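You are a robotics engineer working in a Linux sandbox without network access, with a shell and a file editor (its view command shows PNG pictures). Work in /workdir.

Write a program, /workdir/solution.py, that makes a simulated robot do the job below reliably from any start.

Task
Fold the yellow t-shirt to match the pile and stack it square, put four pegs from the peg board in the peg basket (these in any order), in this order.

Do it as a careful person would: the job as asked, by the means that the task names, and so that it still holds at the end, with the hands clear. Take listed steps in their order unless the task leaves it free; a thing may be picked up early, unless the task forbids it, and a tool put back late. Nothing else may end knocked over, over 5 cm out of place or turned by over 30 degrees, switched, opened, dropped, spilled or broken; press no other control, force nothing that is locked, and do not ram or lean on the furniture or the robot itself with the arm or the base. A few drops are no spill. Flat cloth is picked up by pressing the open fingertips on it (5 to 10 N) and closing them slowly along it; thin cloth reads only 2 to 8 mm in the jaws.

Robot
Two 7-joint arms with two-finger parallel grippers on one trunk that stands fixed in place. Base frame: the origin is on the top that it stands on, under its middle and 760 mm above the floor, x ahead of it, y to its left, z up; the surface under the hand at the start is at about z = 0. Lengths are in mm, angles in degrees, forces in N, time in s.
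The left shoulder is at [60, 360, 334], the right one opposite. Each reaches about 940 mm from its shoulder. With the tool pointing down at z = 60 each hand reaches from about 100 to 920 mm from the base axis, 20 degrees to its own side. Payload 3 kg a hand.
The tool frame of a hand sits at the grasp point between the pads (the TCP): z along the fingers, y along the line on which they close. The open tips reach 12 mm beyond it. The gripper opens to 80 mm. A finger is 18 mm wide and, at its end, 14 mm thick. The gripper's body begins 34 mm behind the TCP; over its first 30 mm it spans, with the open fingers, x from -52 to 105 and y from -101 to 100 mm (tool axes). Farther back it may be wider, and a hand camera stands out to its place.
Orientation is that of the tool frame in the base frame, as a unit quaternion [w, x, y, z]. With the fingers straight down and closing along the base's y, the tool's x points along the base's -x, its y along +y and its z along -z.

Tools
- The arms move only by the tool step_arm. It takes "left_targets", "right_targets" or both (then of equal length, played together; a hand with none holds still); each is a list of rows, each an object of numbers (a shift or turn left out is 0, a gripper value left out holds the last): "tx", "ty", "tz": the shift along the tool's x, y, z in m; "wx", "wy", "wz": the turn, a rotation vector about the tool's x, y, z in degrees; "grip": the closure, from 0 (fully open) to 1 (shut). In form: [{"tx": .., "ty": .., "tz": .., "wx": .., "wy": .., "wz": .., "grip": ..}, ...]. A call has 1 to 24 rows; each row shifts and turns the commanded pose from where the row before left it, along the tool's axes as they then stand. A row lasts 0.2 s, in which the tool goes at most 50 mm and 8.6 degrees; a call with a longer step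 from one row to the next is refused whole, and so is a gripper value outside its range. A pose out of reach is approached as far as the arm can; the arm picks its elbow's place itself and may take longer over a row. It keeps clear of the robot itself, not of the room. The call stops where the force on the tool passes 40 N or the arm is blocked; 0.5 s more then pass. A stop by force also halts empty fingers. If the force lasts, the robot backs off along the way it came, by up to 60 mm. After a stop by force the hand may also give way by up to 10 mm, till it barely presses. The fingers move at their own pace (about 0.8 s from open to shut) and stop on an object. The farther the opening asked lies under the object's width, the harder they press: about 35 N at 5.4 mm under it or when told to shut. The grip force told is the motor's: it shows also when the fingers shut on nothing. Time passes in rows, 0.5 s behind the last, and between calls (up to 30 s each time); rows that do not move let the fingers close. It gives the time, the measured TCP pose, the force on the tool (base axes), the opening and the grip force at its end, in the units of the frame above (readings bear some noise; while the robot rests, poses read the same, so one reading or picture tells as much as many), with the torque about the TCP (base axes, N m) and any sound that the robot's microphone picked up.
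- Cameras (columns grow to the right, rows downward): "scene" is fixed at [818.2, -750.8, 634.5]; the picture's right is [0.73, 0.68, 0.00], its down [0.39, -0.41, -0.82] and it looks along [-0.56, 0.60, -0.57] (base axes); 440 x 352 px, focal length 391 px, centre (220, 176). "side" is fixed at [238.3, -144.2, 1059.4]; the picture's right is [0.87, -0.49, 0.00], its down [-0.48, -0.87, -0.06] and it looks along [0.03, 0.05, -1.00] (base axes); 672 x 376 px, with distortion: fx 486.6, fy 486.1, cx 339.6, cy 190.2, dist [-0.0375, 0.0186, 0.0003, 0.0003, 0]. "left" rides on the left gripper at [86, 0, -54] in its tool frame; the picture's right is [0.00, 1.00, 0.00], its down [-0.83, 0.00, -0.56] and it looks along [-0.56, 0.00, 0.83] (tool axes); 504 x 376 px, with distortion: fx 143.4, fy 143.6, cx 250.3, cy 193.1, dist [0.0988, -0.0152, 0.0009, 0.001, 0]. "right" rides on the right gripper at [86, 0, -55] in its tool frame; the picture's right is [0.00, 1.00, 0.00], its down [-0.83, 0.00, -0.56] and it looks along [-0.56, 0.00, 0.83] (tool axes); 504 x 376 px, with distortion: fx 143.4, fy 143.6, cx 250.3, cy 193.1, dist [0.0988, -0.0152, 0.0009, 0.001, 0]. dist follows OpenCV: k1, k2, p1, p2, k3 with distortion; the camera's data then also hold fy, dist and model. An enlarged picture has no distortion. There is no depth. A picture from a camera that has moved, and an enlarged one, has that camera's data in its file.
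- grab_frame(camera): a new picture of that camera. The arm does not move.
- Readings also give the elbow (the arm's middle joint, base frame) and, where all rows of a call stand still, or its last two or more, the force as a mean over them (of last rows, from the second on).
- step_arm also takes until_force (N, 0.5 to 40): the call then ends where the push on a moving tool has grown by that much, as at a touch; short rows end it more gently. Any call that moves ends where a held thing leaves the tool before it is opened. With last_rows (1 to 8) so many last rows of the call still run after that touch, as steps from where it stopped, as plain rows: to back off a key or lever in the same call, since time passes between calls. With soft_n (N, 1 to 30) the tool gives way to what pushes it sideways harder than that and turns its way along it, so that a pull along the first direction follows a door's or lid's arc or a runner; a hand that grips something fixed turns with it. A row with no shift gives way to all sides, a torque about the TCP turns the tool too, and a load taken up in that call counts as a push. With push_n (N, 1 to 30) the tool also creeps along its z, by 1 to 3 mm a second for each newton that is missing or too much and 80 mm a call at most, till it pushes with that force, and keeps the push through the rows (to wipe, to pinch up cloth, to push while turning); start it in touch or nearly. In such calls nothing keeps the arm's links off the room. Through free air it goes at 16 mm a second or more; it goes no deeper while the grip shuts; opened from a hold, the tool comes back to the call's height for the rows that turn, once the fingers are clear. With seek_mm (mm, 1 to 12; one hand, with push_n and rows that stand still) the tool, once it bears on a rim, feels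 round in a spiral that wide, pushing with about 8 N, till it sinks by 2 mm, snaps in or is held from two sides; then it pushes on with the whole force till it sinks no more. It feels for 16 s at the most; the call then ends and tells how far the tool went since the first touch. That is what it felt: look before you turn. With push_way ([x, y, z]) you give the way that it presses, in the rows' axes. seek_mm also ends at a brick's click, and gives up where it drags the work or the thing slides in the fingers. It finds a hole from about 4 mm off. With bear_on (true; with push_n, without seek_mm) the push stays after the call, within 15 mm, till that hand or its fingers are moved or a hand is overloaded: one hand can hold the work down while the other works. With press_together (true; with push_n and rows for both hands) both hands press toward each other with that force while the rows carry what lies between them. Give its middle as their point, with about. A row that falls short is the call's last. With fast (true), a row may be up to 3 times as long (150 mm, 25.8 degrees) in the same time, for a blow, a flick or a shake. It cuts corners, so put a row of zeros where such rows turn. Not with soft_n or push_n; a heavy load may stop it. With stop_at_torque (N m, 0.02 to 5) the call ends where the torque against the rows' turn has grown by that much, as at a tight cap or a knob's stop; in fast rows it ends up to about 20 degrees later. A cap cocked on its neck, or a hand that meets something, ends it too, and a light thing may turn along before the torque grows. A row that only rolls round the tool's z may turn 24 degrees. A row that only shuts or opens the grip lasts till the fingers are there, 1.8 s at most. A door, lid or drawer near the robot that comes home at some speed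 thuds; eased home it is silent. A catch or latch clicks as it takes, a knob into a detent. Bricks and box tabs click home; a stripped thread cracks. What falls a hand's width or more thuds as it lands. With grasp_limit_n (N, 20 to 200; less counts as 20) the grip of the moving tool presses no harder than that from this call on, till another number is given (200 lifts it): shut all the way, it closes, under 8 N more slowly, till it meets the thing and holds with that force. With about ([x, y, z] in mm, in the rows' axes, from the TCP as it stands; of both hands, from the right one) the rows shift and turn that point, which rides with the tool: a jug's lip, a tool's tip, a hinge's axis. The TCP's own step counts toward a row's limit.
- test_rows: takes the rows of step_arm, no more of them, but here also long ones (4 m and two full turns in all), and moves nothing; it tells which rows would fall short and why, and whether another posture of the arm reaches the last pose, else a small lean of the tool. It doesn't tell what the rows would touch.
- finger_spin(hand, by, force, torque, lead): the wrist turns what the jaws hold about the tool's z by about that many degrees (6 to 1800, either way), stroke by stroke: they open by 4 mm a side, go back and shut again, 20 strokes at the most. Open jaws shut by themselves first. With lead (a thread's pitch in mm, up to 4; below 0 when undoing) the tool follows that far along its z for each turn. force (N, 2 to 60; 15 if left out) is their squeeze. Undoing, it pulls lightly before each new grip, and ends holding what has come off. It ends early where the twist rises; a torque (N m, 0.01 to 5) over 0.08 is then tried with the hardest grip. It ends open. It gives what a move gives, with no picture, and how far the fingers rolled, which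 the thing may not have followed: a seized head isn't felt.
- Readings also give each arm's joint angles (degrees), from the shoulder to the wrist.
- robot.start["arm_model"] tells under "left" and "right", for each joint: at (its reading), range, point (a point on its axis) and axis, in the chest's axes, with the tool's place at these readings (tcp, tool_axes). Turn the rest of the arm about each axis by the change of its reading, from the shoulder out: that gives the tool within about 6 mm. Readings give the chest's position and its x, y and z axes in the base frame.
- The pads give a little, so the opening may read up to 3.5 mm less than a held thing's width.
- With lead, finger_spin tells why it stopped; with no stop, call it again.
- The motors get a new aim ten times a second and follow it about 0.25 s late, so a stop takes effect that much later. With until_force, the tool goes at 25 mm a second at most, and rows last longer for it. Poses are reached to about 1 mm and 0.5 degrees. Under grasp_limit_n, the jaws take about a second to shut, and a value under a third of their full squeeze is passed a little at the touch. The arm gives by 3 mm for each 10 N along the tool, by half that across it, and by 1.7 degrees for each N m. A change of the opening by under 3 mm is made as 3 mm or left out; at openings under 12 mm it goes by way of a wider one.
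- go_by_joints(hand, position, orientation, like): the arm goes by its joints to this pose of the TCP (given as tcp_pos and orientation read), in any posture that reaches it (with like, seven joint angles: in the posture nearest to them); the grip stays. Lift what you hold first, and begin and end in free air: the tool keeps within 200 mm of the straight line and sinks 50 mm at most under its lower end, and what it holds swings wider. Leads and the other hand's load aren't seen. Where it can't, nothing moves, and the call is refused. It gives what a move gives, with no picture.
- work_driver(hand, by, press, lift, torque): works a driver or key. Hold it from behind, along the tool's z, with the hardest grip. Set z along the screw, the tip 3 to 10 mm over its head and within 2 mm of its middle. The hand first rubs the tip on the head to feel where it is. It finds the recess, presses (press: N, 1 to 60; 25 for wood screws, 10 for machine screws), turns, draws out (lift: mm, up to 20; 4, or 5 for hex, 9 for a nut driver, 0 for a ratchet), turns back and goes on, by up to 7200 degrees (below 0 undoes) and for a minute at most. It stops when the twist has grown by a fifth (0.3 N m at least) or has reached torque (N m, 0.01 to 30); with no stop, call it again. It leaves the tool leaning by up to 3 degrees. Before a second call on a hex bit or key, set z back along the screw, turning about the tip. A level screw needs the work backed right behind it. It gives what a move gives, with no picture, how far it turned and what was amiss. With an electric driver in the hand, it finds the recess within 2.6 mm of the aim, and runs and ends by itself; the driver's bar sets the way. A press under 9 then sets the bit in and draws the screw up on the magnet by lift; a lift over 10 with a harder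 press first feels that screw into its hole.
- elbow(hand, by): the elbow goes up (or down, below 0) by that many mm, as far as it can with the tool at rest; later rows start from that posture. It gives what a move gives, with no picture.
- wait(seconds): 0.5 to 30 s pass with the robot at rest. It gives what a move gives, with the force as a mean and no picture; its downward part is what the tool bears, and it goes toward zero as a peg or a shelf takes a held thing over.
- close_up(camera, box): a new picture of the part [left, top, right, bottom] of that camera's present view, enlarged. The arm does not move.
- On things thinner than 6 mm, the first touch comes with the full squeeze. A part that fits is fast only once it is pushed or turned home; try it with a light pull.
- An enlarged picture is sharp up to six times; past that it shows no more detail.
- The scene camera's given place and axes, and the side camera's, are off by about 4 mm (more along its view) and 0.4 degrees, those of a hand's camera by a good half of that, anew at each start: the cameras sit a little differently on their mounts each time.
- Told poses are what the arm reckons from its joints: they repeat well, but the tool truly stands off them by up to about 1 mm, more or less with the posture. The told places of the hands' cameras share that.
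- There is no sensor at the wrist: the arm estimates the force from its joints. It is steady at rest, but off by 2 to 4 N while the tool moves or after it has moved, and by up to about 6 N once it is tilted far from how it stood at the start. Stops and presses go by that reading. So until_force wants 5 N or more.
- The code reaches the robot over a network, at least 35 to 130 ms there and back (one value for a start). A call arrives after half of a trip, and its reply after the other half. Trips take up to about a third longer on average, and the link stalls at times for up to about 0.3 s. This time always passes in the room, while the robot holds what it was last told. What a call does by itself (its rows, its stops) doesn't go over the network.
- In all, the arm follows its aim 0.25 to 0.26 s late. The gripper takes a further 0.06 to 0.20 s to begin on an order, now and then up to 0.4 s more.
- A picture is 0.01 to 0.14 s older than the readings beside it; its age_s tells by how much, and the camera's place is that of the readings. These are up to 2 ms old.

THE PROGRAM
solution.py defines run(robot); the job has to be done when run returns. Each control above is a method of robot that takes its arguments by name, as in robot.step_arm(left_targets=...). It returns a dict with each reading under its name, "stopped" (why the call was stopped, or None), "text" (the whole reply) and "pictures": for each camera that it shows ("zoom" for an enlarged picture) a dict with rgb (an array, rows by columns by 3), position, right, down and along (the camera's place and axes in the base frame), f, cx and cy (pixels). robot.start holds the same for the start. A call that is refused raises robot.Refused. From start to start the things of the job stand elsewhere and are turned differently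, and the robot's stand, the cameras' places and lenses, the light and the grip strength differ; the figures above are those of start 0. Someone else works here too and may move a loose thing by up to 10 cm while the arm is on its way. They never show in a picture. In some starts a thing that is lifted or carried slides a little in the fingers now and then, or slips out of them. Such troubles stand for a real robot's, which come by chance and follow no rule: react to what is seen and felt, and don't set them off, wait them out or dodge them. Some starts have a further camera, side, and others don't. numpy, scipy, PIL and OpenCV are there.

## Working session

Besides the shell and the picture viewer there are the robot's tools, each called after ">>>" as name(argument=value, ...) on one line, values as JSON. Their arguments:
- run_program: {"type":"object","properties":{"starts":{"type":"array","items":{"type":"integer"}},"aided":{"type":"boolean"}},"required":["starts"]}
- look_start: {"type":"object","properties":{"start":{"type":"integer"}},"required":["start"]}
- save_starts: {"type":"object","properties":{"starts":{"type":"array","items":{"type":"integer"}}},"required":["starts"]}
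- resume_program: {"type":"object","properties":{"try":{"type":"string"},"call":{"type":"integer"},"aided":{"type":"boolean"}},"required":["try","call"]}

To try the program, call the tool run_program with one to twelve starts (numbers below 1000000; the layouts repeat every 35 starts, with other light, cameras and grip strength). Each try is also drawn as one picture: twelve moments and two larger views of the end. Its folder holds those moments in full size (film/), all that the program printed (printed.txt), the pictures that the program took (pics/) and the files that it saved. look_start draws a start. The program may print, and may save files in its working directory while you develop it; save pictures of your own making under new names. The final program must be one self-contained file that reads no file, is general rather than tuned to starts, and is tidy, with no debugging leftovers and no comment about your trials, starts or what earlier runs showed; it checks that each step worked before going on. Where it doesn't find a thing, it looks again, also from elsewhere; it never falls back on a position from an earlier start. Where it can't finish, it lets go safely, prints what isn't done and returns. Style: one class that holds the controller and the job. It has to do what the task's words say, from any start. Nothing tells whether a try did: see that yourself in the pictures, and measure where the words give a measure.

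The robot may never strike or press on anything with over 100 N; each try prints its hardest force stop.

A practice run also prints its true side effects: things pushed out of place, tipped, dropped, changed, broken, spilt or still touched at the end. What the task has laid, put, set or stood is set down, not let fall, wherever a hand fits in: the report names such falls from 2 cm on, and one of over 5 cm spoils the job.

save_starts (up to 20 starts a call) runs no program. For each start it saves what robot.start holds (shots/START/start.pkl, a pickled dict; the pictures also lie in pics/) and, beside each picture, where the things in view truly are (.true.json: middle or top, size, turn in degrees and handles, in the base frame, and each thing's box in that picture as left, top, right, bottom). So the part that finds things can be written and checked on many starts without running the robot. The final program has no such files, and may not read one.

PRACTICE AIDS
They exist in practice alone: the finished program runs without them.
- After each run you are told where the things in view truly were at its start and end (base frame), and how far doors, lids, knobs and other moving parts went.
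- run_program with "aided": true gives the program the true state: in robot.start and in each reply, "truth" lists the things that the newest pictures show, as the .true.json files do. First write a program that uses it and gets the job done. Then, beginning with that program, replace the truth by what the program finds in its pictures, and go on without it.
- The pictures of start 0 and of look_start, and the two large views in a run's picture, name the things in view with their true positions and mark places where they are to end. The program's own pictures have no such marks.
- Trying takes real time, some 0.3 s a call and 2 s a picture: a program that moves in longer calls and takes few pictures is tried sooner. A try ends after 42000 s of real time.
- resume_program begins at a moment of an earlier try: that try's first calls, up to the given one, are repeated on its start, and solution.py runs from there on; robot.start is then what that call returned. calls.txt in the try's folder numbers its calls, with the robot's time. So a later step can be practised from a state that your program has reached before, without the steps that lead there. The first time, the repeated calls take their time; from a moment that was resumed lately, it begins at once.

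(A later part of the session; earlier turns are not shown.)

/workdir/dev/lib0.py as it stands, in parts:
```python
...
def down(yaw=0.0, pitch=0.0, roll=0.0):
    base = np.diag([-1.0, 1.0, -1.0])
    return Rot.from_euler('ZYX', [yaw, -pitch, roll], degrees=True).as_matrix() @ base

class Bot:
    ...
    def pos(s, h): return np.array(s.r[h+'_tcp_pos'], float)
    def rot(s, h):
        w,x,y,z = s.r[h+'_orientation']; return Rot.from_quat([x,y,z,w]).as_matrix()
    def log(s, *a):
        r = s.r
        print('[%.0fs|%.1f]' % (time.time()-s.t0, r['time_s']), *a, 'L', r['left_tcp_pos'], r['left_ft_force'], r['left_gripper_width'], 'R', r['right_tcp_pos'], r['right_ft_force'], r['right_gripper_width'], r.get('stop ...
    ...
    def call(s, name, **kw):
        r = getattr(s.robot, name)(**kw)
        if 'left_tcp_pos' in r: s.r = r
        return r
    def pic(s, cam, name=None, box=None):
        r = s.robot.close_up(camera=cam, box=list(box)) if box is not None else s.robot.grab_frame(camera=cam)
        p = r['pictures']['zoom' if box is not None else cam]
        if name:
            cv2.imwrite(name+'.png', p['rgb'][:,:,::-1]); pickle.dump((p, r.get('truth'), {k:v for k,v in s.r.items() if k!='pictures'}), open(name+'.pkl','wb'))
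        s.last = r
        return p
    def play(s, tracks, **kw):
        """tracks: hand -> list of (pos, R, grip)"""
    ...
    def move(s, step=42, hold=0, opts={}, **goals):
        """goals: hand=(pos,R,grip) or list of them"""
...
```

View /workdir/tmp/a.png

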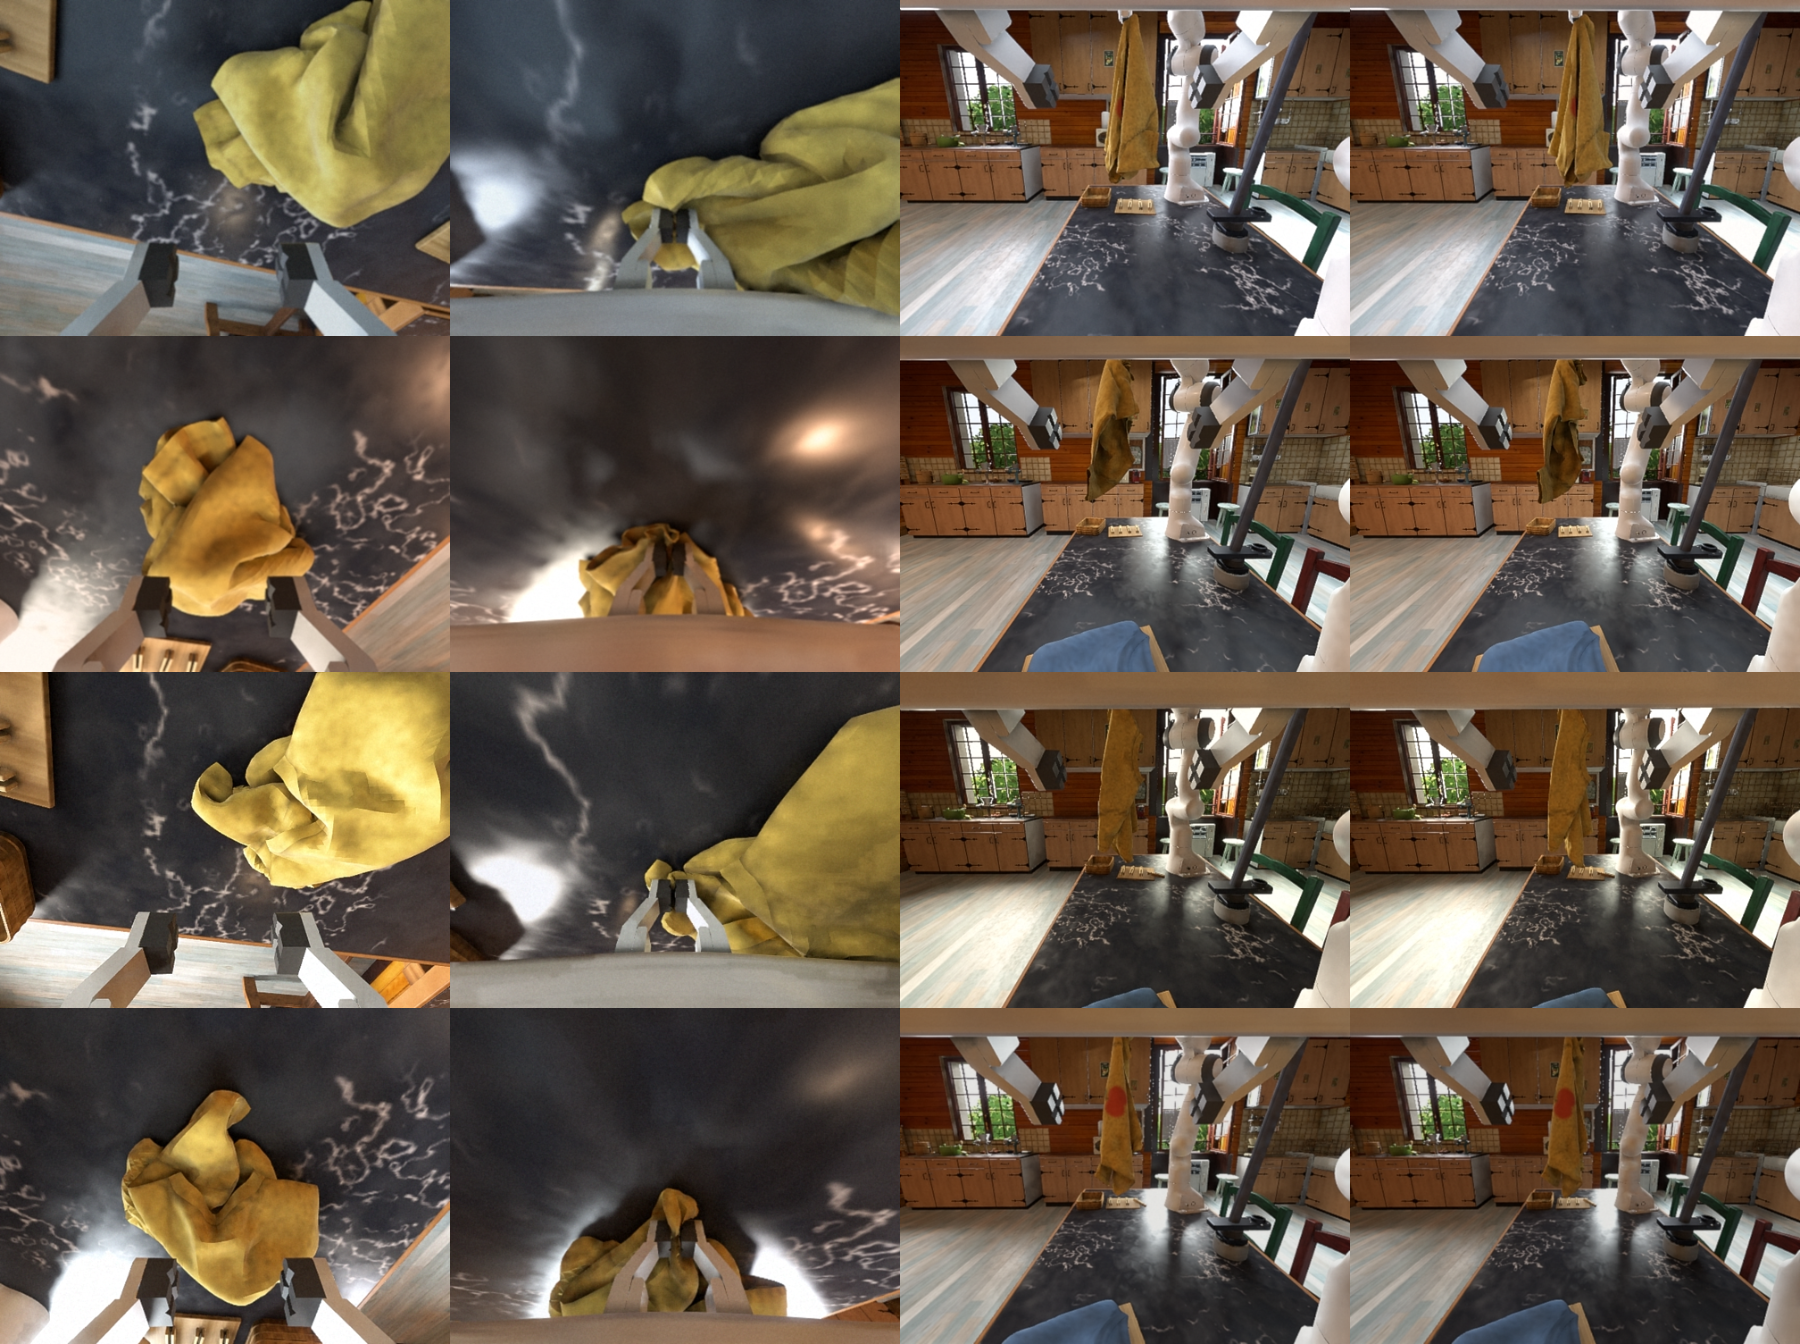

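```bash
cd /workdir; cat > dev/e3.py <<'E'
def run(robot):
    b = Bot(robot); F=dict(fast=True)
    b.move(step=110, opts=F, hold=1, left=([350,280,450], down(-90,-15)), right=([350,-300,450], down(90,-15))); b.log('home')
    for h in ('left','right'):
        b.pic(h,'home_'+h); b.pic(h,'homez_'+h,[120,40,384,236])
    b.move(step=110, opts=F, hold=1, left=([350,-20,560], down(-90,-15)), right=([350,-420,330], down(90,-15))); b.log('L over')
    b.pic('left','over_left',[150,70,354,222]); b.pic('right','pegs_right',[130,50,374,232])
    b.move(step=110, opts=F, hold=1, left=([380,290,330], down(-90,-15)), right=([350,20,560], down(90,-15))); b.log('R over')
    b.pic('right','over_right',[150,70,354,222]); b.pic('left','pile_left',[130,50,374,232])
    b.move(step=110, opts=F, hold=1, left=([350,280,300], down(-90,0)), right=([520,-200,60], down(90,0),0.6)); b.log('R low')
    for z in (20,15,13,12,11,10,9):
        b.move(hold=1,right=([520,-200,z],None)); b.log('z',z)
    b.move(right=([520,-200,100],None)); b.log('up')
    P,R=b.pos('right'),b.rot('right')
    for g in (1.0,0.5):
        b.move(right=(None,None,g)); b.log('grip only',g)
    b.play({'right':[(P+[0,0,0.3*i],R,1.0) for i in range(1,3)]}); b.log('grip+move')
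    b.call('wait',seconds=0.5); b.log('wait')
    b.play({'right':[(P,R,g) for g in (0.9,0.8,0.7,0.6,0.5)]}); b.log('grip steps')
E
cat dev/lib0.py dev/e3.py > solution.py
```

```text
(no output)
```

>>> run_program(starts=[0,1,2,4,9,10,15,19,20,23,28,30], aided=true)

```text
start 0: the program ran to its end; ended at 24 s after 25 calls; force stops 0; side effects: none; picture: runs/006_start0/film.png
truly, at the start (base frame, mm): yellow t-shirt middle [336.0, 53.0, 30.0], its own corners (two of the hem, then the upper outer ends) [[265.0, 45.0, 2.0], [320.0, 51.0, 1.0], [372.0, -49.0, 1.0], [276.0, 128.0, 1.0]], the middle of its top edge [423.0, 26.0, 4.0], 20% lying open; peg middle [274.0, -243.0, 18.0], turned 88.0 degrees; peg basket top [488.0, -311.0, 5.0], turned 89.0 degrees; peg middle [320.0, -246.0, 18.0], turned 83.0 degrees; peg middle [366.0, -249.0, 18.0], turned 90.0 degrees; peg middle [228.0, -240.0, 18.0], turned 81.0 degrees; peg basket middle [488.0, -311.0, 25.0], turned 89.0 degrees; peg board middle [297.0, -245.0, 5.0], turned 86.0 degrees
truly, at the end (base frame, mm): yellow t-shirt middle [336.0, 53.0, 30.0], its own corners (two of the hem, then the upper outer ends) [[265.0, 45.0, 2.0], [320.0, 51.0, 1.0], [372.0, -49.0, 1.0], [276.0, 128.0, 1.0]], the middle of its top edge [423.0, 26.0, 4.0], 20% lying open; peg middle [274.0, -243.0, 18.0], turned 88.0 degrees; peg basket top [488.0, -311.0, 5.0], turned 89.0 degrees; peg middle [320.0, -246.0, 18.0], turned 83.0 degrees; peg middle [366.0, -249.0, 18.0], turned 90.0 degrees; peg middle [228.0, -240.0, 18.0], turned 81.0 degrees; peg basket middle [488.0, -311.0, 25.0], turned 89.0 degrees; peg board middle [297.0, -245.0, 5.0], turned 86.0 degrees; folded blue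 t-shirt middle [347.0, 385.0, 41.0], turned 81.0 degrees; folded white t-shirt middle [347.0, 396.0, 20.0], turned 80.0 degrees; linen board middle [347.0, 387.0, 5.0], turned 81.0 degrees
[5s|3.4] home L [349.7, 279.6, 450.2] [-1.1, 1.5, 1.4] 80.1 R [349.8, -299.6, 450.3] [0.1, -0.4, 0.5] 80.1 None
[11s|5.3] L over L [349.1, -20.0, 559.7] [0.5, 0.1, 0.5] 80.1 R [349.5, -421.1, 329.9] [-0.6, 0.5, 0.8] 80.1 None
[15s|7.4] R over L [379.0, 289.5, 329.9] [1.6, -0.4, 1.0] 80.1 R [351.4, 19.2, 561.2] [-0.3, -0.8, -0.3] 80.1 None
[20s|9.7] R low L [350.2, 280.1, 300.7] [-0.9, 1.0, 1.6] 80.1 R [520.6, -200.4, 60.8] [-0.8, 0.8, 1.3] 32.5 None
[22s|10.6] z 20 L [350.2, 280.2, 300.7] [-0.4, 1.4, 1.9] 80.1 R [519.8, -199.4, 19.3] [0.7, -0.2, 0.5] 32.5 None
[23s|11.6] z 15 L [350.2, 280.1, 300.7] [-0.6, 1.2, 1.9] 80.1 R [519.8, -199.8, 15.2] [-0.3, -0.2, 0.2] 32.5 None
[25s|12.5] z 13 L [350.2, 280.1, 300.7] [-0.5, 1.3, 2.0] 80.1 R [519.7, -199.8, 13.0] [-0.3, 0.0, 0.4] 32.5 None
[26s|13.5] z 12 L [350.2, 280.1, 300.7] [-0.5, 1.2, 2.0] 80.1 R [520.6, -200.5, 12.6] [-0.2, 0.7, 1.5] 32.5 None
[27s|14.4] z 11 L [350.1, 280.1, 300.7] [-0.3, 1.2, 2.0] 80.1 R [520.5, -200.5, 12.6] [-0.1, -1.6, 5.5] 32.2 None
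[29s|15.4] z 10 L [350.1, 280.1, 300.8] [-0.4, 1.2, 1.9] 80.1 R [520.5, -200.5, 12.6] [0.0, -4.0, 10.5] 32.2 None
[30s|16.3] z 9 L [350.1, 280.1, 300.8] [-0.5, 1.3, 2.0] 80.1 R [520.5, -200.5, 12.6] [-4.0, -5.1, 20.9] 32.2 None
[32s|17.5] up L [350.2, 280.0, 300.7] [-0.3, 0.9, 1.8] 80.1 R [517.9, -198.4, 91.4] [1.0, -0.1, -0.5] 32.5 None
[34s|18.7] grip only 1.0 L [350.2, 280.1, 300.7] [-0.3, 1.2, 1.9] 80.1 R [518.2, -198.5, 91.3] [1.1, 0.0, -0.5] 0.0 None
[35s|19.9] grip only 0.5 L [350.2, 280.1, 300.7] [-0.3, 1.2, 1.8] 80.1 R [518.2, -198.5, 91.3] [1.2, 0.0, -0.5] 39.9 None
[37s|21.4] grip+move L [350.2, 280.1, 300.7] [-0.3, 1.2, 1.7] 80.1 R [518.2, -198.4, 92.6] [0.3, 0.1, -0.2] 0.0 None
[39s|22.5] wait L [350.2, 280.1, 300.7] [0.0, 1.1, 1.7] 80.1 R [518.2, -198.4, 92.6] [0.2, 0.1, -0.2] 0.0 None
[41s|24.2] grip steps L [350.2, 280.1, 300.7] [-0.3, 1.1, 1.7] 80.1 R [518.0, -198.2, 91.4] [0.5, 0.2, 0.0] 39.9 None

start 1: the program ran to its end; ended at 25 s after 25 calls; force stops 0; side effects: none; picture: runs/006_start1/film.png
truly, at the start (base frame, mm): yellow t-shirt middle [368.0, -72.0, 30.0], its own corners (two of the hem, then the upper outer ends) [[439.0, -65.0, 2.0], [384.0, -71.0, 1.0], [332.0, 29.0, 1.0], [428.0, -148.0, 1.0]], the middle of its top edge [281.0, -46.0, 4.0], 20% lying open; peg middle [328.0, -394.0, 18.0], turned 97.0 degrees; peg basket top [540.0, -424.0, 5.0], turned 80.0 degrees; peg middle [374.0, -390.0, 18.0], turned 92.0 degrees; peg middle [419.0, -386.0, 18.0], turned 99.0 degrees; peg middle [282.0, -398.0, 18.0], turned 90.0 degrees; peg board middle [351.0, -392.0, 5.0], turned 95.0 degrees; peg basket middle [540.0, -424.0, 25.0], turned 80.0 degrees
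truly, at the end (base frame, mm): yellow t-shirt middle [368.0, -72.0, 30.0], its own corners (two of the hem, then the upper outer ends) [[439.0, -65.0, 2.0], [384.0, -71.0, 1.0], [332.0, 29.0, 1.0], [428.0, -148.0, 1.0]], the middle of its top edge [281.0, -46.0, 4.0], 20% lying open; peg middle [328.0, -394.0, 18.0], turned 97.0 degrees; peg basket top [540.0, -424.0, 5.0], turned 80.0 degrees; peg middle [374.0, -390.0, 18.0], turned 92.0 degrees; peg middle [419.0, -386.0, 18.0], turned 99.0 degrees; peg middle [282.0, -398.0, 18.0], turned 90.0 degrees; peg basket middle [540.0, -424.0, 25.0], turned 80.0 degrees; folded blue t-shirt middle [394.0, 300.0, 41.0], turned 105.0 degrees; peg board middle [351.0, -392.0, 5.0], turned 95.0 degrees; folded white t-shirt middle [390.0, 300.0, 20.0], turned 104.0 degrees; linen board middle [393.0, 303.0, 5.0], turned 104.0 degrees; wooden tea box lid middle [250.0, 614.0, 71.0], turned to -0.0 degrees (shut 0.0, open 105.0)
truly, parts that move: wooden tea box lid turns from 0 (shut) to 105 (open) degrees: -0 at the start, -0 to -0 on the way, -0 at the end
[7s|3.4] home L [350.5, 279.9, 450.6] [1.0, -1.3, -0.6] 80.0 R [349.7, -300.1, 450.5] [-0.1, 0.4, 0.0] 80.0 None
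[13s|5.4] L over L [349.1, -19.8, 558.7] [-0.6, -0.3, -0.7] 80.0 R [349.6, -420.3, 330.0] [-0.5, 1.3, 0.6] 80.0 None
[19s|7.4] R over L [380.0, 289.5, 329.9] [0.3, 0.0, -0.6] 80.0 R [349.2, 20.9, 557.7] [-0.1, 0.6, 0.8] 80.0 None
[25s|9.6] R low L [350.4, 279.5, 300.6] [1.3, -0.7, 0.0] 80.0 R [518.4, -200.8, 59.9] [-0.4, 1.2, 0.4] 31.5 None
[27s|10.6] z 20 L [350.3, 279.6, 300.6] [1.2, -0.5, -0.2] 80.0 R [520.5, -199.3, 20.0] [-0.6, -0.2, 0.8] 31.5 None
[30s|11.5] z 15 L [350.3, 279.6, 300.6] [1.2, -0.7, -0.3] 80.0 R [520.0, -200.5, 15.2] [-1.0, -0.2, 0.7] 31.5 None
[32s|12.5] z 13 L [350.3, 279.6, 300.6] [1.4, -0.7, -0.2] 80.0 R [519.8, -199.6, 13.0] [-0.9, -0.3, 0.0] 31.5 None
[33s|13.5] z 12 L [350.3, 279.6, 300.6] [1.2, -0.7, -0.1] 80.0 R [519.9, -200.4, 12.3] [-1.2, 0.3, 1.3] 31.5 None
[36s|14.5] z 11 L [350.2, 279.6, 300.6] [1.4, -0.7, -0.2] 80.0 R [520.0, -200.4, 12.2] [-3.1, -2.7, 5.6] 31.2 None
[38s|15.4] z 10 L [350.2, 279.6, 300.7] [1.4, -0.7, -0.2] 80.0 R [520.0, -200.4, 12.2] [-5.6, -3.6, 11.1] 31.2 None
[40s|16.4] z 9 L [350.2, 279.6, 300.7] [1.3, -0.8, -0.1] 80.0 R [520.0, -200.4, 12.2] [-8.7, -4.9, 18.9] 31.2 None
[42s|17.6] up L [350.3, 279.5, 300.6] [1.3, -0.9, -0.2] 80.0 R [520.5, -198.4, 92.9] [0.4, 1.5, -0.1] 31.5 None
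[44s|18.8] grip only 1.0 L [350.3, 279.6, 300.6] [1.3, -0.5, -0.2] 80.0 R [520.8, -198.4, 92.9] [0.4, 1.5, 0.0] 0.0 None
[45s|20.0] grip only 0.5 L [350.3, 279.6, 300.6] [1.2, -0.7, -0.3] 80.0 R [520.7, -198.4, 92.9] [0.4, 1.5, 0.1] 40.0 None
[47s|21.4] grip+move L [350.3, 279.6, 300.6] [1.2, -0.6, -0.1] 80.0 R [520.7, -198.2, 93.9] [0.2, 1.9, 0.2] 0.0 None
[48s|22.4] wait L [350.3, 279.6, 300.6] [1.2, -0.7, -0.1] 80.0 R [520.7, -198.2, 93.9] [0.2, 1.8, 0.2] 0.0 None
[51s|24.8] grip steps L [350.3, 279.6, 300.6] [1.2, -0.8, -0.1] 80.0 R [520.5, -198.7, 92.8] [0.1, 1.8, 1.1] 40.5 None

start 2: the program ran to its end; ended at 24 s after 25 calls; force stops 0; side effects: none; picture: runs/006_start2/film.png
truly, at the start (base frame, mm): yellow t-shirt middle [386.0, -47.0, 30.0], its own corners (two of the hem, then the upper outer ends) [[315.0, -55.0, 2.0], [370.0, -49.0, 1.0], [422.0, -149.0, 1.0], [326.0, 28.0, 1.0]], the middle of its top edge [473.0, -74.0, 4.0], 20% lying open; peg middle [248.0, -344.0, 16.0], turned -82.0 degrees; peg basket top [553.0, -372.0, 5.0], turned 89.0 degrees; peg middle [314.0, -383.0, 18.0], turned 56.0 degrees; peg middle [322.0, -506.0, 8.0], turned 147.0 degrees; peg middle [351.0, -410.0, 18.0], turned 51.0 degrees; peg board middle [332.0, -396.0, 5.0], turned 54.0 degrees; peg basket middle [553.0, -372.0, 25.0], turned 89.0 degrees
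truly, at the end (base frame, mm): yellow t-shirt middle [386.0, -47.0, 30.0], its own corners (two of the hem, then the upper outer ends) [[315.0, -55.0, 2.0], [370.0, -49.0, 1.0], [422.0, -149.0, 1.0], [326.0, 28.0, 1.0]], the middle of its top edge [473.0, -74.0, 4.0], 20% lying open; peg middle [248.0, -344.0, 16.0], turned -82.0 degrees; peg basket top [553.0, -372.0, 5.0], turned 89.0 degrees; peg middle [314.0, -383.0, 18.0], turned 56.0 degrees; peg middle [322.0, -506.0, 8.0], turned 147.0 degrees; peg middle [351.0, -410.0, 18.0], turned 51.0 degrees; peg basket middle [553.0, -372.0, 25.0], turned 89.0 degrees; folded blue t-shirt middle [391.0, 307.0, 41.0], turned 89.0 degrees; folded white t-shirt middle [389.0, 314.0, 20.0], turned 87.0 degrees; peg board middle [332.0, -396.0, 5.0], turned 54.0 degrees; linen board middle [391.0, 310.0, 5.0], turned 88.0 degrees; wooden tea box lid middle [250.0, 614.0, 71.0], turned to -0.0 degrees (shut 0.0, open 105.0)
truly, parts that move: wooden tea box lid turns from 0 (shut) to 105 (open) degrees: -0 at the start, -0 to -0 on the way, -0 at the end
[9s|3.4] home L [349.8, 279.7, 450.4] [0.3, 0.4, -0.7] 80.0 R [349.4, -300.2, 449.8] [-1.4, -0.6, -0.2] 80.0 None
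[16s|5.2] L over L [349.5, -19.9, 559.9] [1.7, 2.4, 1.5] 80.0 R [350.3, -420.0, 330.2] [-0.4, 0.2, -0.3] 80.0 None
[23s|7.2] R over L [381.6, 289.3, 329.1] [0.3, 3.6, 0.7] 80.0 R [350.8, 20.4, 558.8] [-0.9, -0.3, -0.2] 80.0 None
[28s|9.4] R low L [350.2, 279.3, 299.6] [1.7, 1.4, 0.5] 80.0 R [519.4, -201.2, 60.5] [-1.6, 0.8, 1.0] 31.9 None
[30s|10.4] z 20 L [350.1, 279.5, 299.7] [1.7, 1.4, 0.1] 80.0 R [519.6, -200.2, 19.4] [-0.9, 0.0, -0.6] 31.9 None
[32s|11.3] z 15 L [350.1, 279.4, 299.6] [1.7, 1.4, 0.2] 80.0 R [520.0, -199.6, 15.1] [-1.0, 0.4, -0.4] 31.9 None
[34s|12.3] z 13 L [350.1, 279.5, 299.6] [1.7, 1.4, 0.1] 80.0 R [519.9, -199.7, 13.0] [-1.4, 0.6, -0.3] 31.9 None
[35s|13.2] z 12 L [350.1, 279.5, 299.6] [1.7, 1.4, 0.1] 80.0 R [521.0, -200.6, 12.3] [-1.6, 0.9, 0.7] 31.9 None
[37s|14.2] z 11 L [350.1, 279.5, 299.7] [1.8, 1.4, 0.2] 80.0 R [519.8, -199.9, 12.1] [-1.1, 0.1, 2.5] 31.9 None
[38s|15.2] z 10 L [350.1, 279.5, 299.7] [1.7, 1.5, 0.2] 80.0 R [519.8, -199.9, 12.1] [-3.8, -0.1, 8.3] 31.9 None
[40s|16.1] z 9 L [350.1, 279.5, 299.7] [1.8, 1.5, 0.2] 80.0 R [519.8, -199.9, 12.1] [-6.8, -1.0, 16.1] 31.9 None
[42s|17.3] up L [350.1, 279.4, 299.6] [1.7, 1.4, 0.2] 80.0 R [519.6, -200.3, 93.7] [-1.7, 0.0, 1.2] 31.9 None
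[44s|18.5] grip only 1.0 L [350.1, 279.5, 299.7] [1.6, 1.4, 0.2] 80.0 R [520.1, -199.7, 93.7] [-1.5, -0.1, 1.6] 0.0 None
[45s|19.6] grip only 0.5 L [350.1, 279.5, 299.6] [1.7, 1.5, 0.3] 80.0 R [520.0, -199.7, 93.7] [-1.4, -0.1, 1.4] 40.0 None
[47s|21.0] grip+move L [350.1, 279.5, 299.6] [1.7, 1.4, 0.2] 80.0 R [519.7, -200.4, 94.6] [-1.5, 0.2, 0.5] 0.0 None
[48s|22.1] wait L [350.1, 279.5, 299.6] [1.6, 1.4, 0.2] 80.0 R [519.7, -200.4, 94.4] [-1.5, 0.0, 0.2] 0.0 None
[51s|24.1] grip steps L [350.1, 279.5, 299.6] [1.5, 1.4, 0.2] 80.0 R [519.6, -200.8, 93.4] [-1.8, 0.7, 0.4] 40.0 None

start 4: the program ran to its end; ended at 24 s after 25 calls; force stops 0; side effects: none; picture: runs/006_start4/film.png
truly, at the start (base frame, mm): yellow t-shirt middle [326.0, 6.0, 30.0], its own corners (two of the hem, then the upper outer ends) [[342.0, 43.0, 1.0], [345.0, -9.0, 1.0], [346.0, -107.0, 1.0], [267.0, 46.0, 1.0]], the middle of its top edge [340.0, -13.0, 46.0], 20% lying open; peg middle [271.0, -302.0, 18.0], turned 84.0 degrees; peg basket top [490.0, -370.0, 5.0], turned 84.0 degrees; peg middle [317.0, -309.0, 18.0], turned 79.0 degrees; peg middle [204.0, -263.0, 17.0], turned 175.0 degrees; peg middle [362.0, -316.0, 18.0], turned 86.0 degrees; peg basket middle [490.0, -370.0, 25.0], turned 84.0 degrees; peg board middle [294.0, -306.0, 5.0], turned 82.0 degrees; folded blue t-shirt middle [370.0, 366.0, 41.0], turned 104.0 degrees; folded white t-shirt middle [366.0, 364.0, 20.0], turned 103.0 degrees
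truly, at the end (base frame, mm): yellow t-shirt middle [326.0, 6.0, 30.0], its own corners (two of the hem, then the upper outer ends) [[342.0, 43.0, 1.0], [345.0, -9.0, 1.0], [346.0, -107.0, 1.0], [267.0, 46.0, 1.0]], the middle of its top edge [340.0, -13.0, 46.0], 20% lying open; peg middle [271.0, -302.0, 18.0], turned 84.0 degrees; peg basket top [490.0, -370.0, 5.0], turned 84.0 degrees; peg middle [317.0, -309.0, 18.0], turned 79.0 degrees; peg middle [204.0, -263.0, 17.0], turned 175.0 degrees; peg middle [362.0, -316.0, 18.0], turned 86.0 degrees; peg basket middle [490.0, -370.0, 25.0], turned 84.0 degrees; peg board middle [294.0, -306.0, 5.0], turned 82.0 degrees; folded blue t-shirt middle [370.0, 366.0, 41.0], turned 104.0 degrees; folded white t-shirt middle [366.0, 364.0, 20.0], turned 103.0 degrees; linen board middle [369.0, 368.0, 5.0], turned 103.0 degrees
[6s|3.4] home L [350.0, 279.8, 450.3] [0.0, 0.1, -0.5] 80.0 R [349.8, -300.5, 449.8] [2.7, -1.3, -0.4] 80.0 None
[12s|5.1] L over L [349.6, -21.1, 558.5] [-0.4, 1.1, 1.2] 80.0 R [349.5, -419.1, 329.7] [2.0, -0.7, 1.0] 80.0 None
[18s|7.0] R over L [380.5, 290.4, 330.4] [-1.1, -1.0, 0.5] 80.0 R [350.8, 18.8, 560.5] [1.2, -1.7, 0.1] 80.0 None
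[24s|9.2] R low L [351.1, 278.9, 299.9] [0.5, -2.2, -1.2] 80.0 R [519.0, -199.6, 61.1] [0.7, -0.8, 0.5] 31.6 None
[26s|10.1] z 20 L [351.0, 279.1, 299.9] [0.5, -2.3, -1.1] 80.0 R [520.8, -200.0, 18.9] [1.4, -1.0, 0.9] 31.6 None
[27s|11.1] z 15 L [351.0, 279.0, 299.9] [0.5, -2.2, -1.1] 80.0 R [520.0, -200.0, 15.2] [1.1, -0.7, 1.3] 31.6 None
[29s|12.0] z 13 L [351.0, 279.0, 299.9] [0.5, -2.3, -1.2] 80.0 R [519.9, -200.0, 13.2] [1.3, -0.6, 1.6] 31.6 None
[30s|13.0] z 12 L [351.0, 279.0, 299.9] [0.5, -2.1, -1.1] 80.0 R [520.2, -200.1, 12.8] [1.3, -0.7, 2.3] 31.6 None
[32s|13.9] z 11 L [351.0, 279.0, 299.9] [0.4, -2.3, -1.2] 80.0 R [520.2, -200.1, 12.8] [-0.6, -1.2, 6.8] 31.6 None
[33s|14.9] z 10 L [351.0, 279.0, 300.0] [0.6, -2.3, -1.0] 80.0 R [520.3, -200.1, 12.8] [-0.4, -2.2, 13.5] 31.8 None
[35s|15.8] z 9 L [350.9, 279.0, 300.0] [0.6, -2.2, -1.0] 80.0 R [520.3, -200.1, 12.8] [-4.6, -3.6, 24.1] 31.8 None
[39s|17.1] up L [351.0, 278.9, 299.9] [0.3, -2.0, -0.9] 80.0 R [518.7, -200.1, 91.5] [0.7, 0.2, -0.8] 31.6 None
[41s|18.3] grip only 1.0 L [351.0, 279.0, 299.9] [0.1, -1.9, -1.1] 80.0 R [518.7, -200.0, 91.5] [0.8, 0.0, -0.9] 0.0 None
[44s|19.8] grip only 0.5 L [351.0, 279.0, 299.9] [0.3, -1.9, -0.7] 80.0 R [518.7, -200.1, 91.5] [0.6, 0.1, -0.7] 40.0 None
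[46s|21.2] grip+move L [351.0, 279.0, 299.9] [0.2, -1.9, -0.8] 80.0 R [518.7, -200.1, 91.4] [0.6, 0.1, -0.9] 0.0 None
[48s|22.2] wait L [351.0, 279.0, 299.9] [0.3, -1.9, -1.0] 80.0 R [518.7, -200.1, 91.4] [0.6, 0.2, -0.8] 0.0 None
[52s|24.1] grip steps L [351.0, 279.0, 299.9] [0.2, -1.8, -1.0] 80.0 R [518.8, -199.9, 91.9] [0.5, -0.1, -1.0] 40.0 None

start 9: the program ran to its end; ended at 25 s after 25 calls; force stops 7, the hardest at 57 N; side effects: none; picture: runs/006_start9/film.png
truly, at the start (base frame, mm): yellow t-shirt middle [328.0, 24.0, 30.0], its own corners (two of the hem, then the upper outer ends) [[312.0, -13.0, 1.0], [309.0, 39.0, 1.0], [308.0, 137.0, 1.0], [387.0, -16.0, 1.0]], the middle of its top edge [314.0, 43.0, 46.0], 20% lying open; peg middle [356.0, -240.0, 18.0], turned 102.0 degrees; peg basket top [491.0, -280.0, 5.0], turned 97.0 degrees; peg middle [311.0, -247.0, 18.0], turned 95.0 degrees; peg middle [254.0, -325.0, 18.0], turned -172.0 degrees; peg middle [265.0, -253.0, 18.0], turned 100.0 degrees; peg basket middle [491.0, -280.0, 25.0], turned 97.0 degrees; peg board middle [288.0, -250.0, 5.0], turned 98.0 degrees
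truly, at the end (base frame, mm): yellow t-shirt middle [328.0, 24.0, 30.0], its own corners (two of the hem, then the upper outer ends) [[312.0, -13.0, 1.0], [309.0, 39.0, 1.0], [308.0, 137.0, 1.0], [387.0, -16.0, 1.0]], the middle of its top edge [314.0, 43.0, 46.0], 20% lying open; peg middle [356.0, -240.0, 18.0], turned 102.0 degrees; peg basket top [485.0, -283.0, 5.0], turned 97.0 degrees; peg middle [311.0, -247.0, 18.0], turned 95.0 degrees; peg middle [254.0, -325.0, 18.0], turned -172.0 degrees; peg middle [265.0, -253.0, 18.0], turned 100.0 degrees; peg basket middle [485.0, -283.0, 25.0], turned 97.0 degrees; peg board middle [288.0, -250.0, 5.0], turned 98.0 degrees; folded blue t-shirt middle [320.0, 387.0, 41.0], turned 73.0 degrees; folded white t-shirt middle [321.0, 393.0, 20.0], turned 72.0 degrees; linen board middle [321.0, 390.0, 5.0], turned 72.0 degrees
-1.0, 0.4, 5.3] 32.1 stopped in row 2 (right hand): the force on the tool passed its limit at 50 N (the readings are from after the stop); the commanded pose is now the measured one
[30s|12.1] z 15 L [350.0, 280.4, 300.1] [0.9, 1.8, -0.7] 80.1 R [523.7, -198.5, 62.1] [-1.0, 1.4, 2.7] 31.8 stopped in row 2 (right hand): the force on the tool passed its limit at 51 N (the readings are from after the stop); the commanded pose is now the measured one
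[31s|13.0] z 13 L [350.0, 280.4, 300.1] [0.0, 0.8, -0.3] 80.1 R [525.2, -198.7, 62.1] [-1.4, 1.6, 2.6] 33.9 stopped in row 2 (right hand): the force on the tool passed its limit at 52 N (the readings are from after the stop); the commanded pose is now the measured one
[33s|14.0] z 12 L [350.0, 280.4, 300.1] [0.6, 0.9, -0.3] 80.1 R [526.6, -199.1, 62.3] [-1.6, 0.2, 2.5] 37.2 stopped in row 2 (right hand): the force on the tool passed its limit at 49 N (the readings are from after the stop); the commanded pose is now the measured one
[35s|14.9] z 11 L [350.0, 280.4, 300.1] [0.9, 0.5, -0.2] 80.1 R [528.3, -198.3, 62.1] [-1.2, 1.4, 3.1] 37.2 stopped in row 2 (right hand): the force on the tool passed its limit at 49 N (the readings are from after the stop); the commanded pose is now the measured one
[37s|15.9] z 10 L [350.0, 280.4, 300.1] [1.1, -0.6, -0.5] 80.1 R [529.0, -197.9, 62.1] [-0.9, 1.6, 3.9] 37.2 stopped in row 2 (right hand): the force on the tool passed its limit at 57 N (the readings are from after the stop); the commanded pose is now the measured one
[38s|16.9] z 9 L [350.0, 280.3, 300.1] [1.2, 0.8, -0.7] 80.1 R [530.2, -197.6, 62.0] [-0.1, 2.1, 3.5] 39.9 stopped in row 2 (right hand): the force on the tool passed its limit at 49 N (the readings are from after the stop); the commanded pose is now the measured one
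[40s|17.7] up L [350.1, 280.4, 300.1] [0.0, 0.3, 1.7] 80.1 R [519.2, -200.7, 99.0] [-0.5, 0.0, -0.2] 40.2 None
[41s|18.9] grip only 1.0 L [350.0, 280.3, 300.1] [0.0, 0.3, 1.7] 80.1 R [519.4, -200.7, 99.1] [-0.5, 0.3, -0.3] 0.0 None
[43s|20.4] grip only 0.5 L [350.0, 280.3, 300.1] [0.0, 0.3, 1.7] 80.1 R [519.4, -200.7, 99.1] [-0.5, 0.2, -0.2] 39.9 None
[45s|21.9] grip+move L [350.0, 280.3, 300.1] [0.1, 0.3, 1.7] 80.1 R [519.4, -200.7, 100.1] [-0.3, 0.1, -0.5] 0.0 None
[46s|22.9] wait L [350.0, 280.3, 300.1] [0.1, 0.3, 1.7] 80.1 R [519.4, -200.6, 100.1] [-0.2, 0.1, -0.4] 0.0 None
[48s|24.8] grip steps L [350.0, 280.3, 300.1] [0.1, 0.3, 1.7] 80.1 R [519.1, -200.7, 98.8] [-0.2, -0.1, 0.1] 39.6 None

start 10: the program ran to its end; ended at 24 s after 25 calls; force stops 8, the hardest at 111 N; side effects: none; picture: runs/006_start10/film.png
truly, at the start (base frame, mm): yellow t-shirt middle [376.0, 56.0, 30.0], its own corners (two of the hem, then the upper outer ends) [[392.0, 93.0, 1.0], [395.0, 41.0, 1.0], [396.0, -57.0, 1.0], [317.0, 96.0, 1.0]], the middle of its top edge [390.0, 37.0, 46.0], 20% lying open; peg middle [323.0, -299.0, 18.0], turned 87.0 degrees; peg basket top [542.0, -275.0, 5.0], turned 79.0 degrees; peg middle [409.0, -267.0, 18.0], turned 85.0 degrees; peg middle [279.0, -383.0, 8.0], turned -3.0 degrees; peg middle [368.0, -303.0, 18.0], turned 82.0 degrees; peg board middle [345.0, -301.0, 5.0], turned 85.0 degrees; peg basket middle [542.0, -275.0, 25.0], turned 79.0 degrees
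truly, at the end (base frame, mm): yellow t-shirt middle [376.0, 56.0, 30.0], its own corners (two of the hem, then the upper outer ends) [[392.0, 93.0, 1.0], [395.0, 41.0, 1.0], [396.0, -57.0, 1.0], [317.0, 96.0, 1.0]], the middle of its top edge [390.0, 37.0, 46.0], 20% lying open; peg middle [323.0, -299.0, 18.0], turned 87.0 degrees; peg basket top [541.0, -277.0, 5.0], turned 79.0 degrees; peg middle [409.0, -267.0, 18.0], turned 85.0 degrees; peg middle [279.0, -383.0, 8.0], turned -3.0 degrees; peg middle [368.0, -303.0, 18.0], turned 82.0 degrees; peg basket middle [541.0, -277.0, 25.0], turned 79.0 degrees; peg board middle [345.0, -301.0, 5.0], turned 85.0 degrees; folded blue t-shirt middle [428.0, 373.0, 41.0], turned 81.0 degrees; folded white t-shirt middle [428.0, 385.0, 20.0], turned 80.0 degrees; linen board middle [428.0, 375.0, 5.0], turned 81.0 degrees
-0.3, 5.7] 32.5 stopped in row 2 (right hand): the force on the tool passed its limit at 64 N (the readings are from after the stop); the commanded pose is now the measured one
[30s|11.7] z 15 L [350.3, 279.8, 300.6] [0.2, -1.6, 0.4] 80.0 R [525.9, -196.0, 61.8] [0.0, -1.1, 7.4] 32.0 stopped in row 2 (right hand): the force on the tool passed its limit at 56 N (the readings are from after the stop); the commanded pose is now the measured one
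[32s|12.6] z 13 L [350.3, 279.8, 300.6] [0.1, -1.4, -0.1] 80.0 R [526.2, -196.3, 61.8] [0.1, -1.6, 5.3] 32.5 stopped in row 2 (right hand): the force on the tool passed its limit at 55 N (the readings are from after the stop); the commanded pose is now the measured one
[34s|13.5] z 12 L [350.3, 279.8, 300.6] [0.5, -1.2, 0.1] 80.0 R [526.7, -196.5, 61.8] [0.7, -1.3, 3.8] 32.5 stopped in row 2 (right hand): the force on the tool passed its limit at 48 N (the readings are from after the stop); the commanded pose is now the measured one
[36s|14.5] z 11 L [350.3, 279.8, 300.6] [0.4, -1.1, -0.6] 80.0 R [527.7, -196.1, 62.0] [0.8, -0.5, 3.1] 32.5 stopped in row 2 (right hand): the force on the tool passed its limit at 48 N (the readings are from after the stop); the commanded pose is now the measured one
[38s|15.4] z 10 L [350.3, 279.7, 300.6] [-0.1, -0.5, -0.2] 80.0 R [528.5, -195.8, 61.9] [1.9, 0.1, 2.5] 32.5 stopped in row 2 (right hand): the force on the tool passed its limit at 50 N (the readings are from after the stop); the commanded pose is now the measured one
[40s|16.3] z 9 L [350.3, 279.7, 300.6] [-0.5, -0.7, -0.3] 80.0 R [528.4, -195.4, 61.9] [0.9, -0.2, 4.8] 32.5 stopped in row 2 (right hand): the force on the tool passed its limit at 48 N (the readings are from after the stop); the commanded pose is now the measured one
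[42s|17.2] up L [350.3, 279.5, 300.5] [-0.5, -0.8, 0.3] 80.0 R [519.7, -199.9, 99.2] [1.0, 0.0, 0.1] 32.5 None
[43s|18.4] grip only 1.0 L [350.3, 279.7, 300.6] [-0.3, -0.7, 0.4] 80.0 R [519.8, -200.0, 99.2] [1.0, 0.2, 0.1] 0.0 None
[45s|19.5] grip only 0.5 L [350.3, 279.7, 300.6] [-0.5, -0.8, 0.3] 80.0 R [519.8, -200.0, 99.1] [1.1, 0.2, 0.0] 40.0 None
[46s|20.9] grip+move L [350.3, 279.7, 300.6] [-0.4, -0.5, 0.5] 80.0 R [520.0, -200.0, 99.8] [0.8, -0.1, 0.2] 0.0 None
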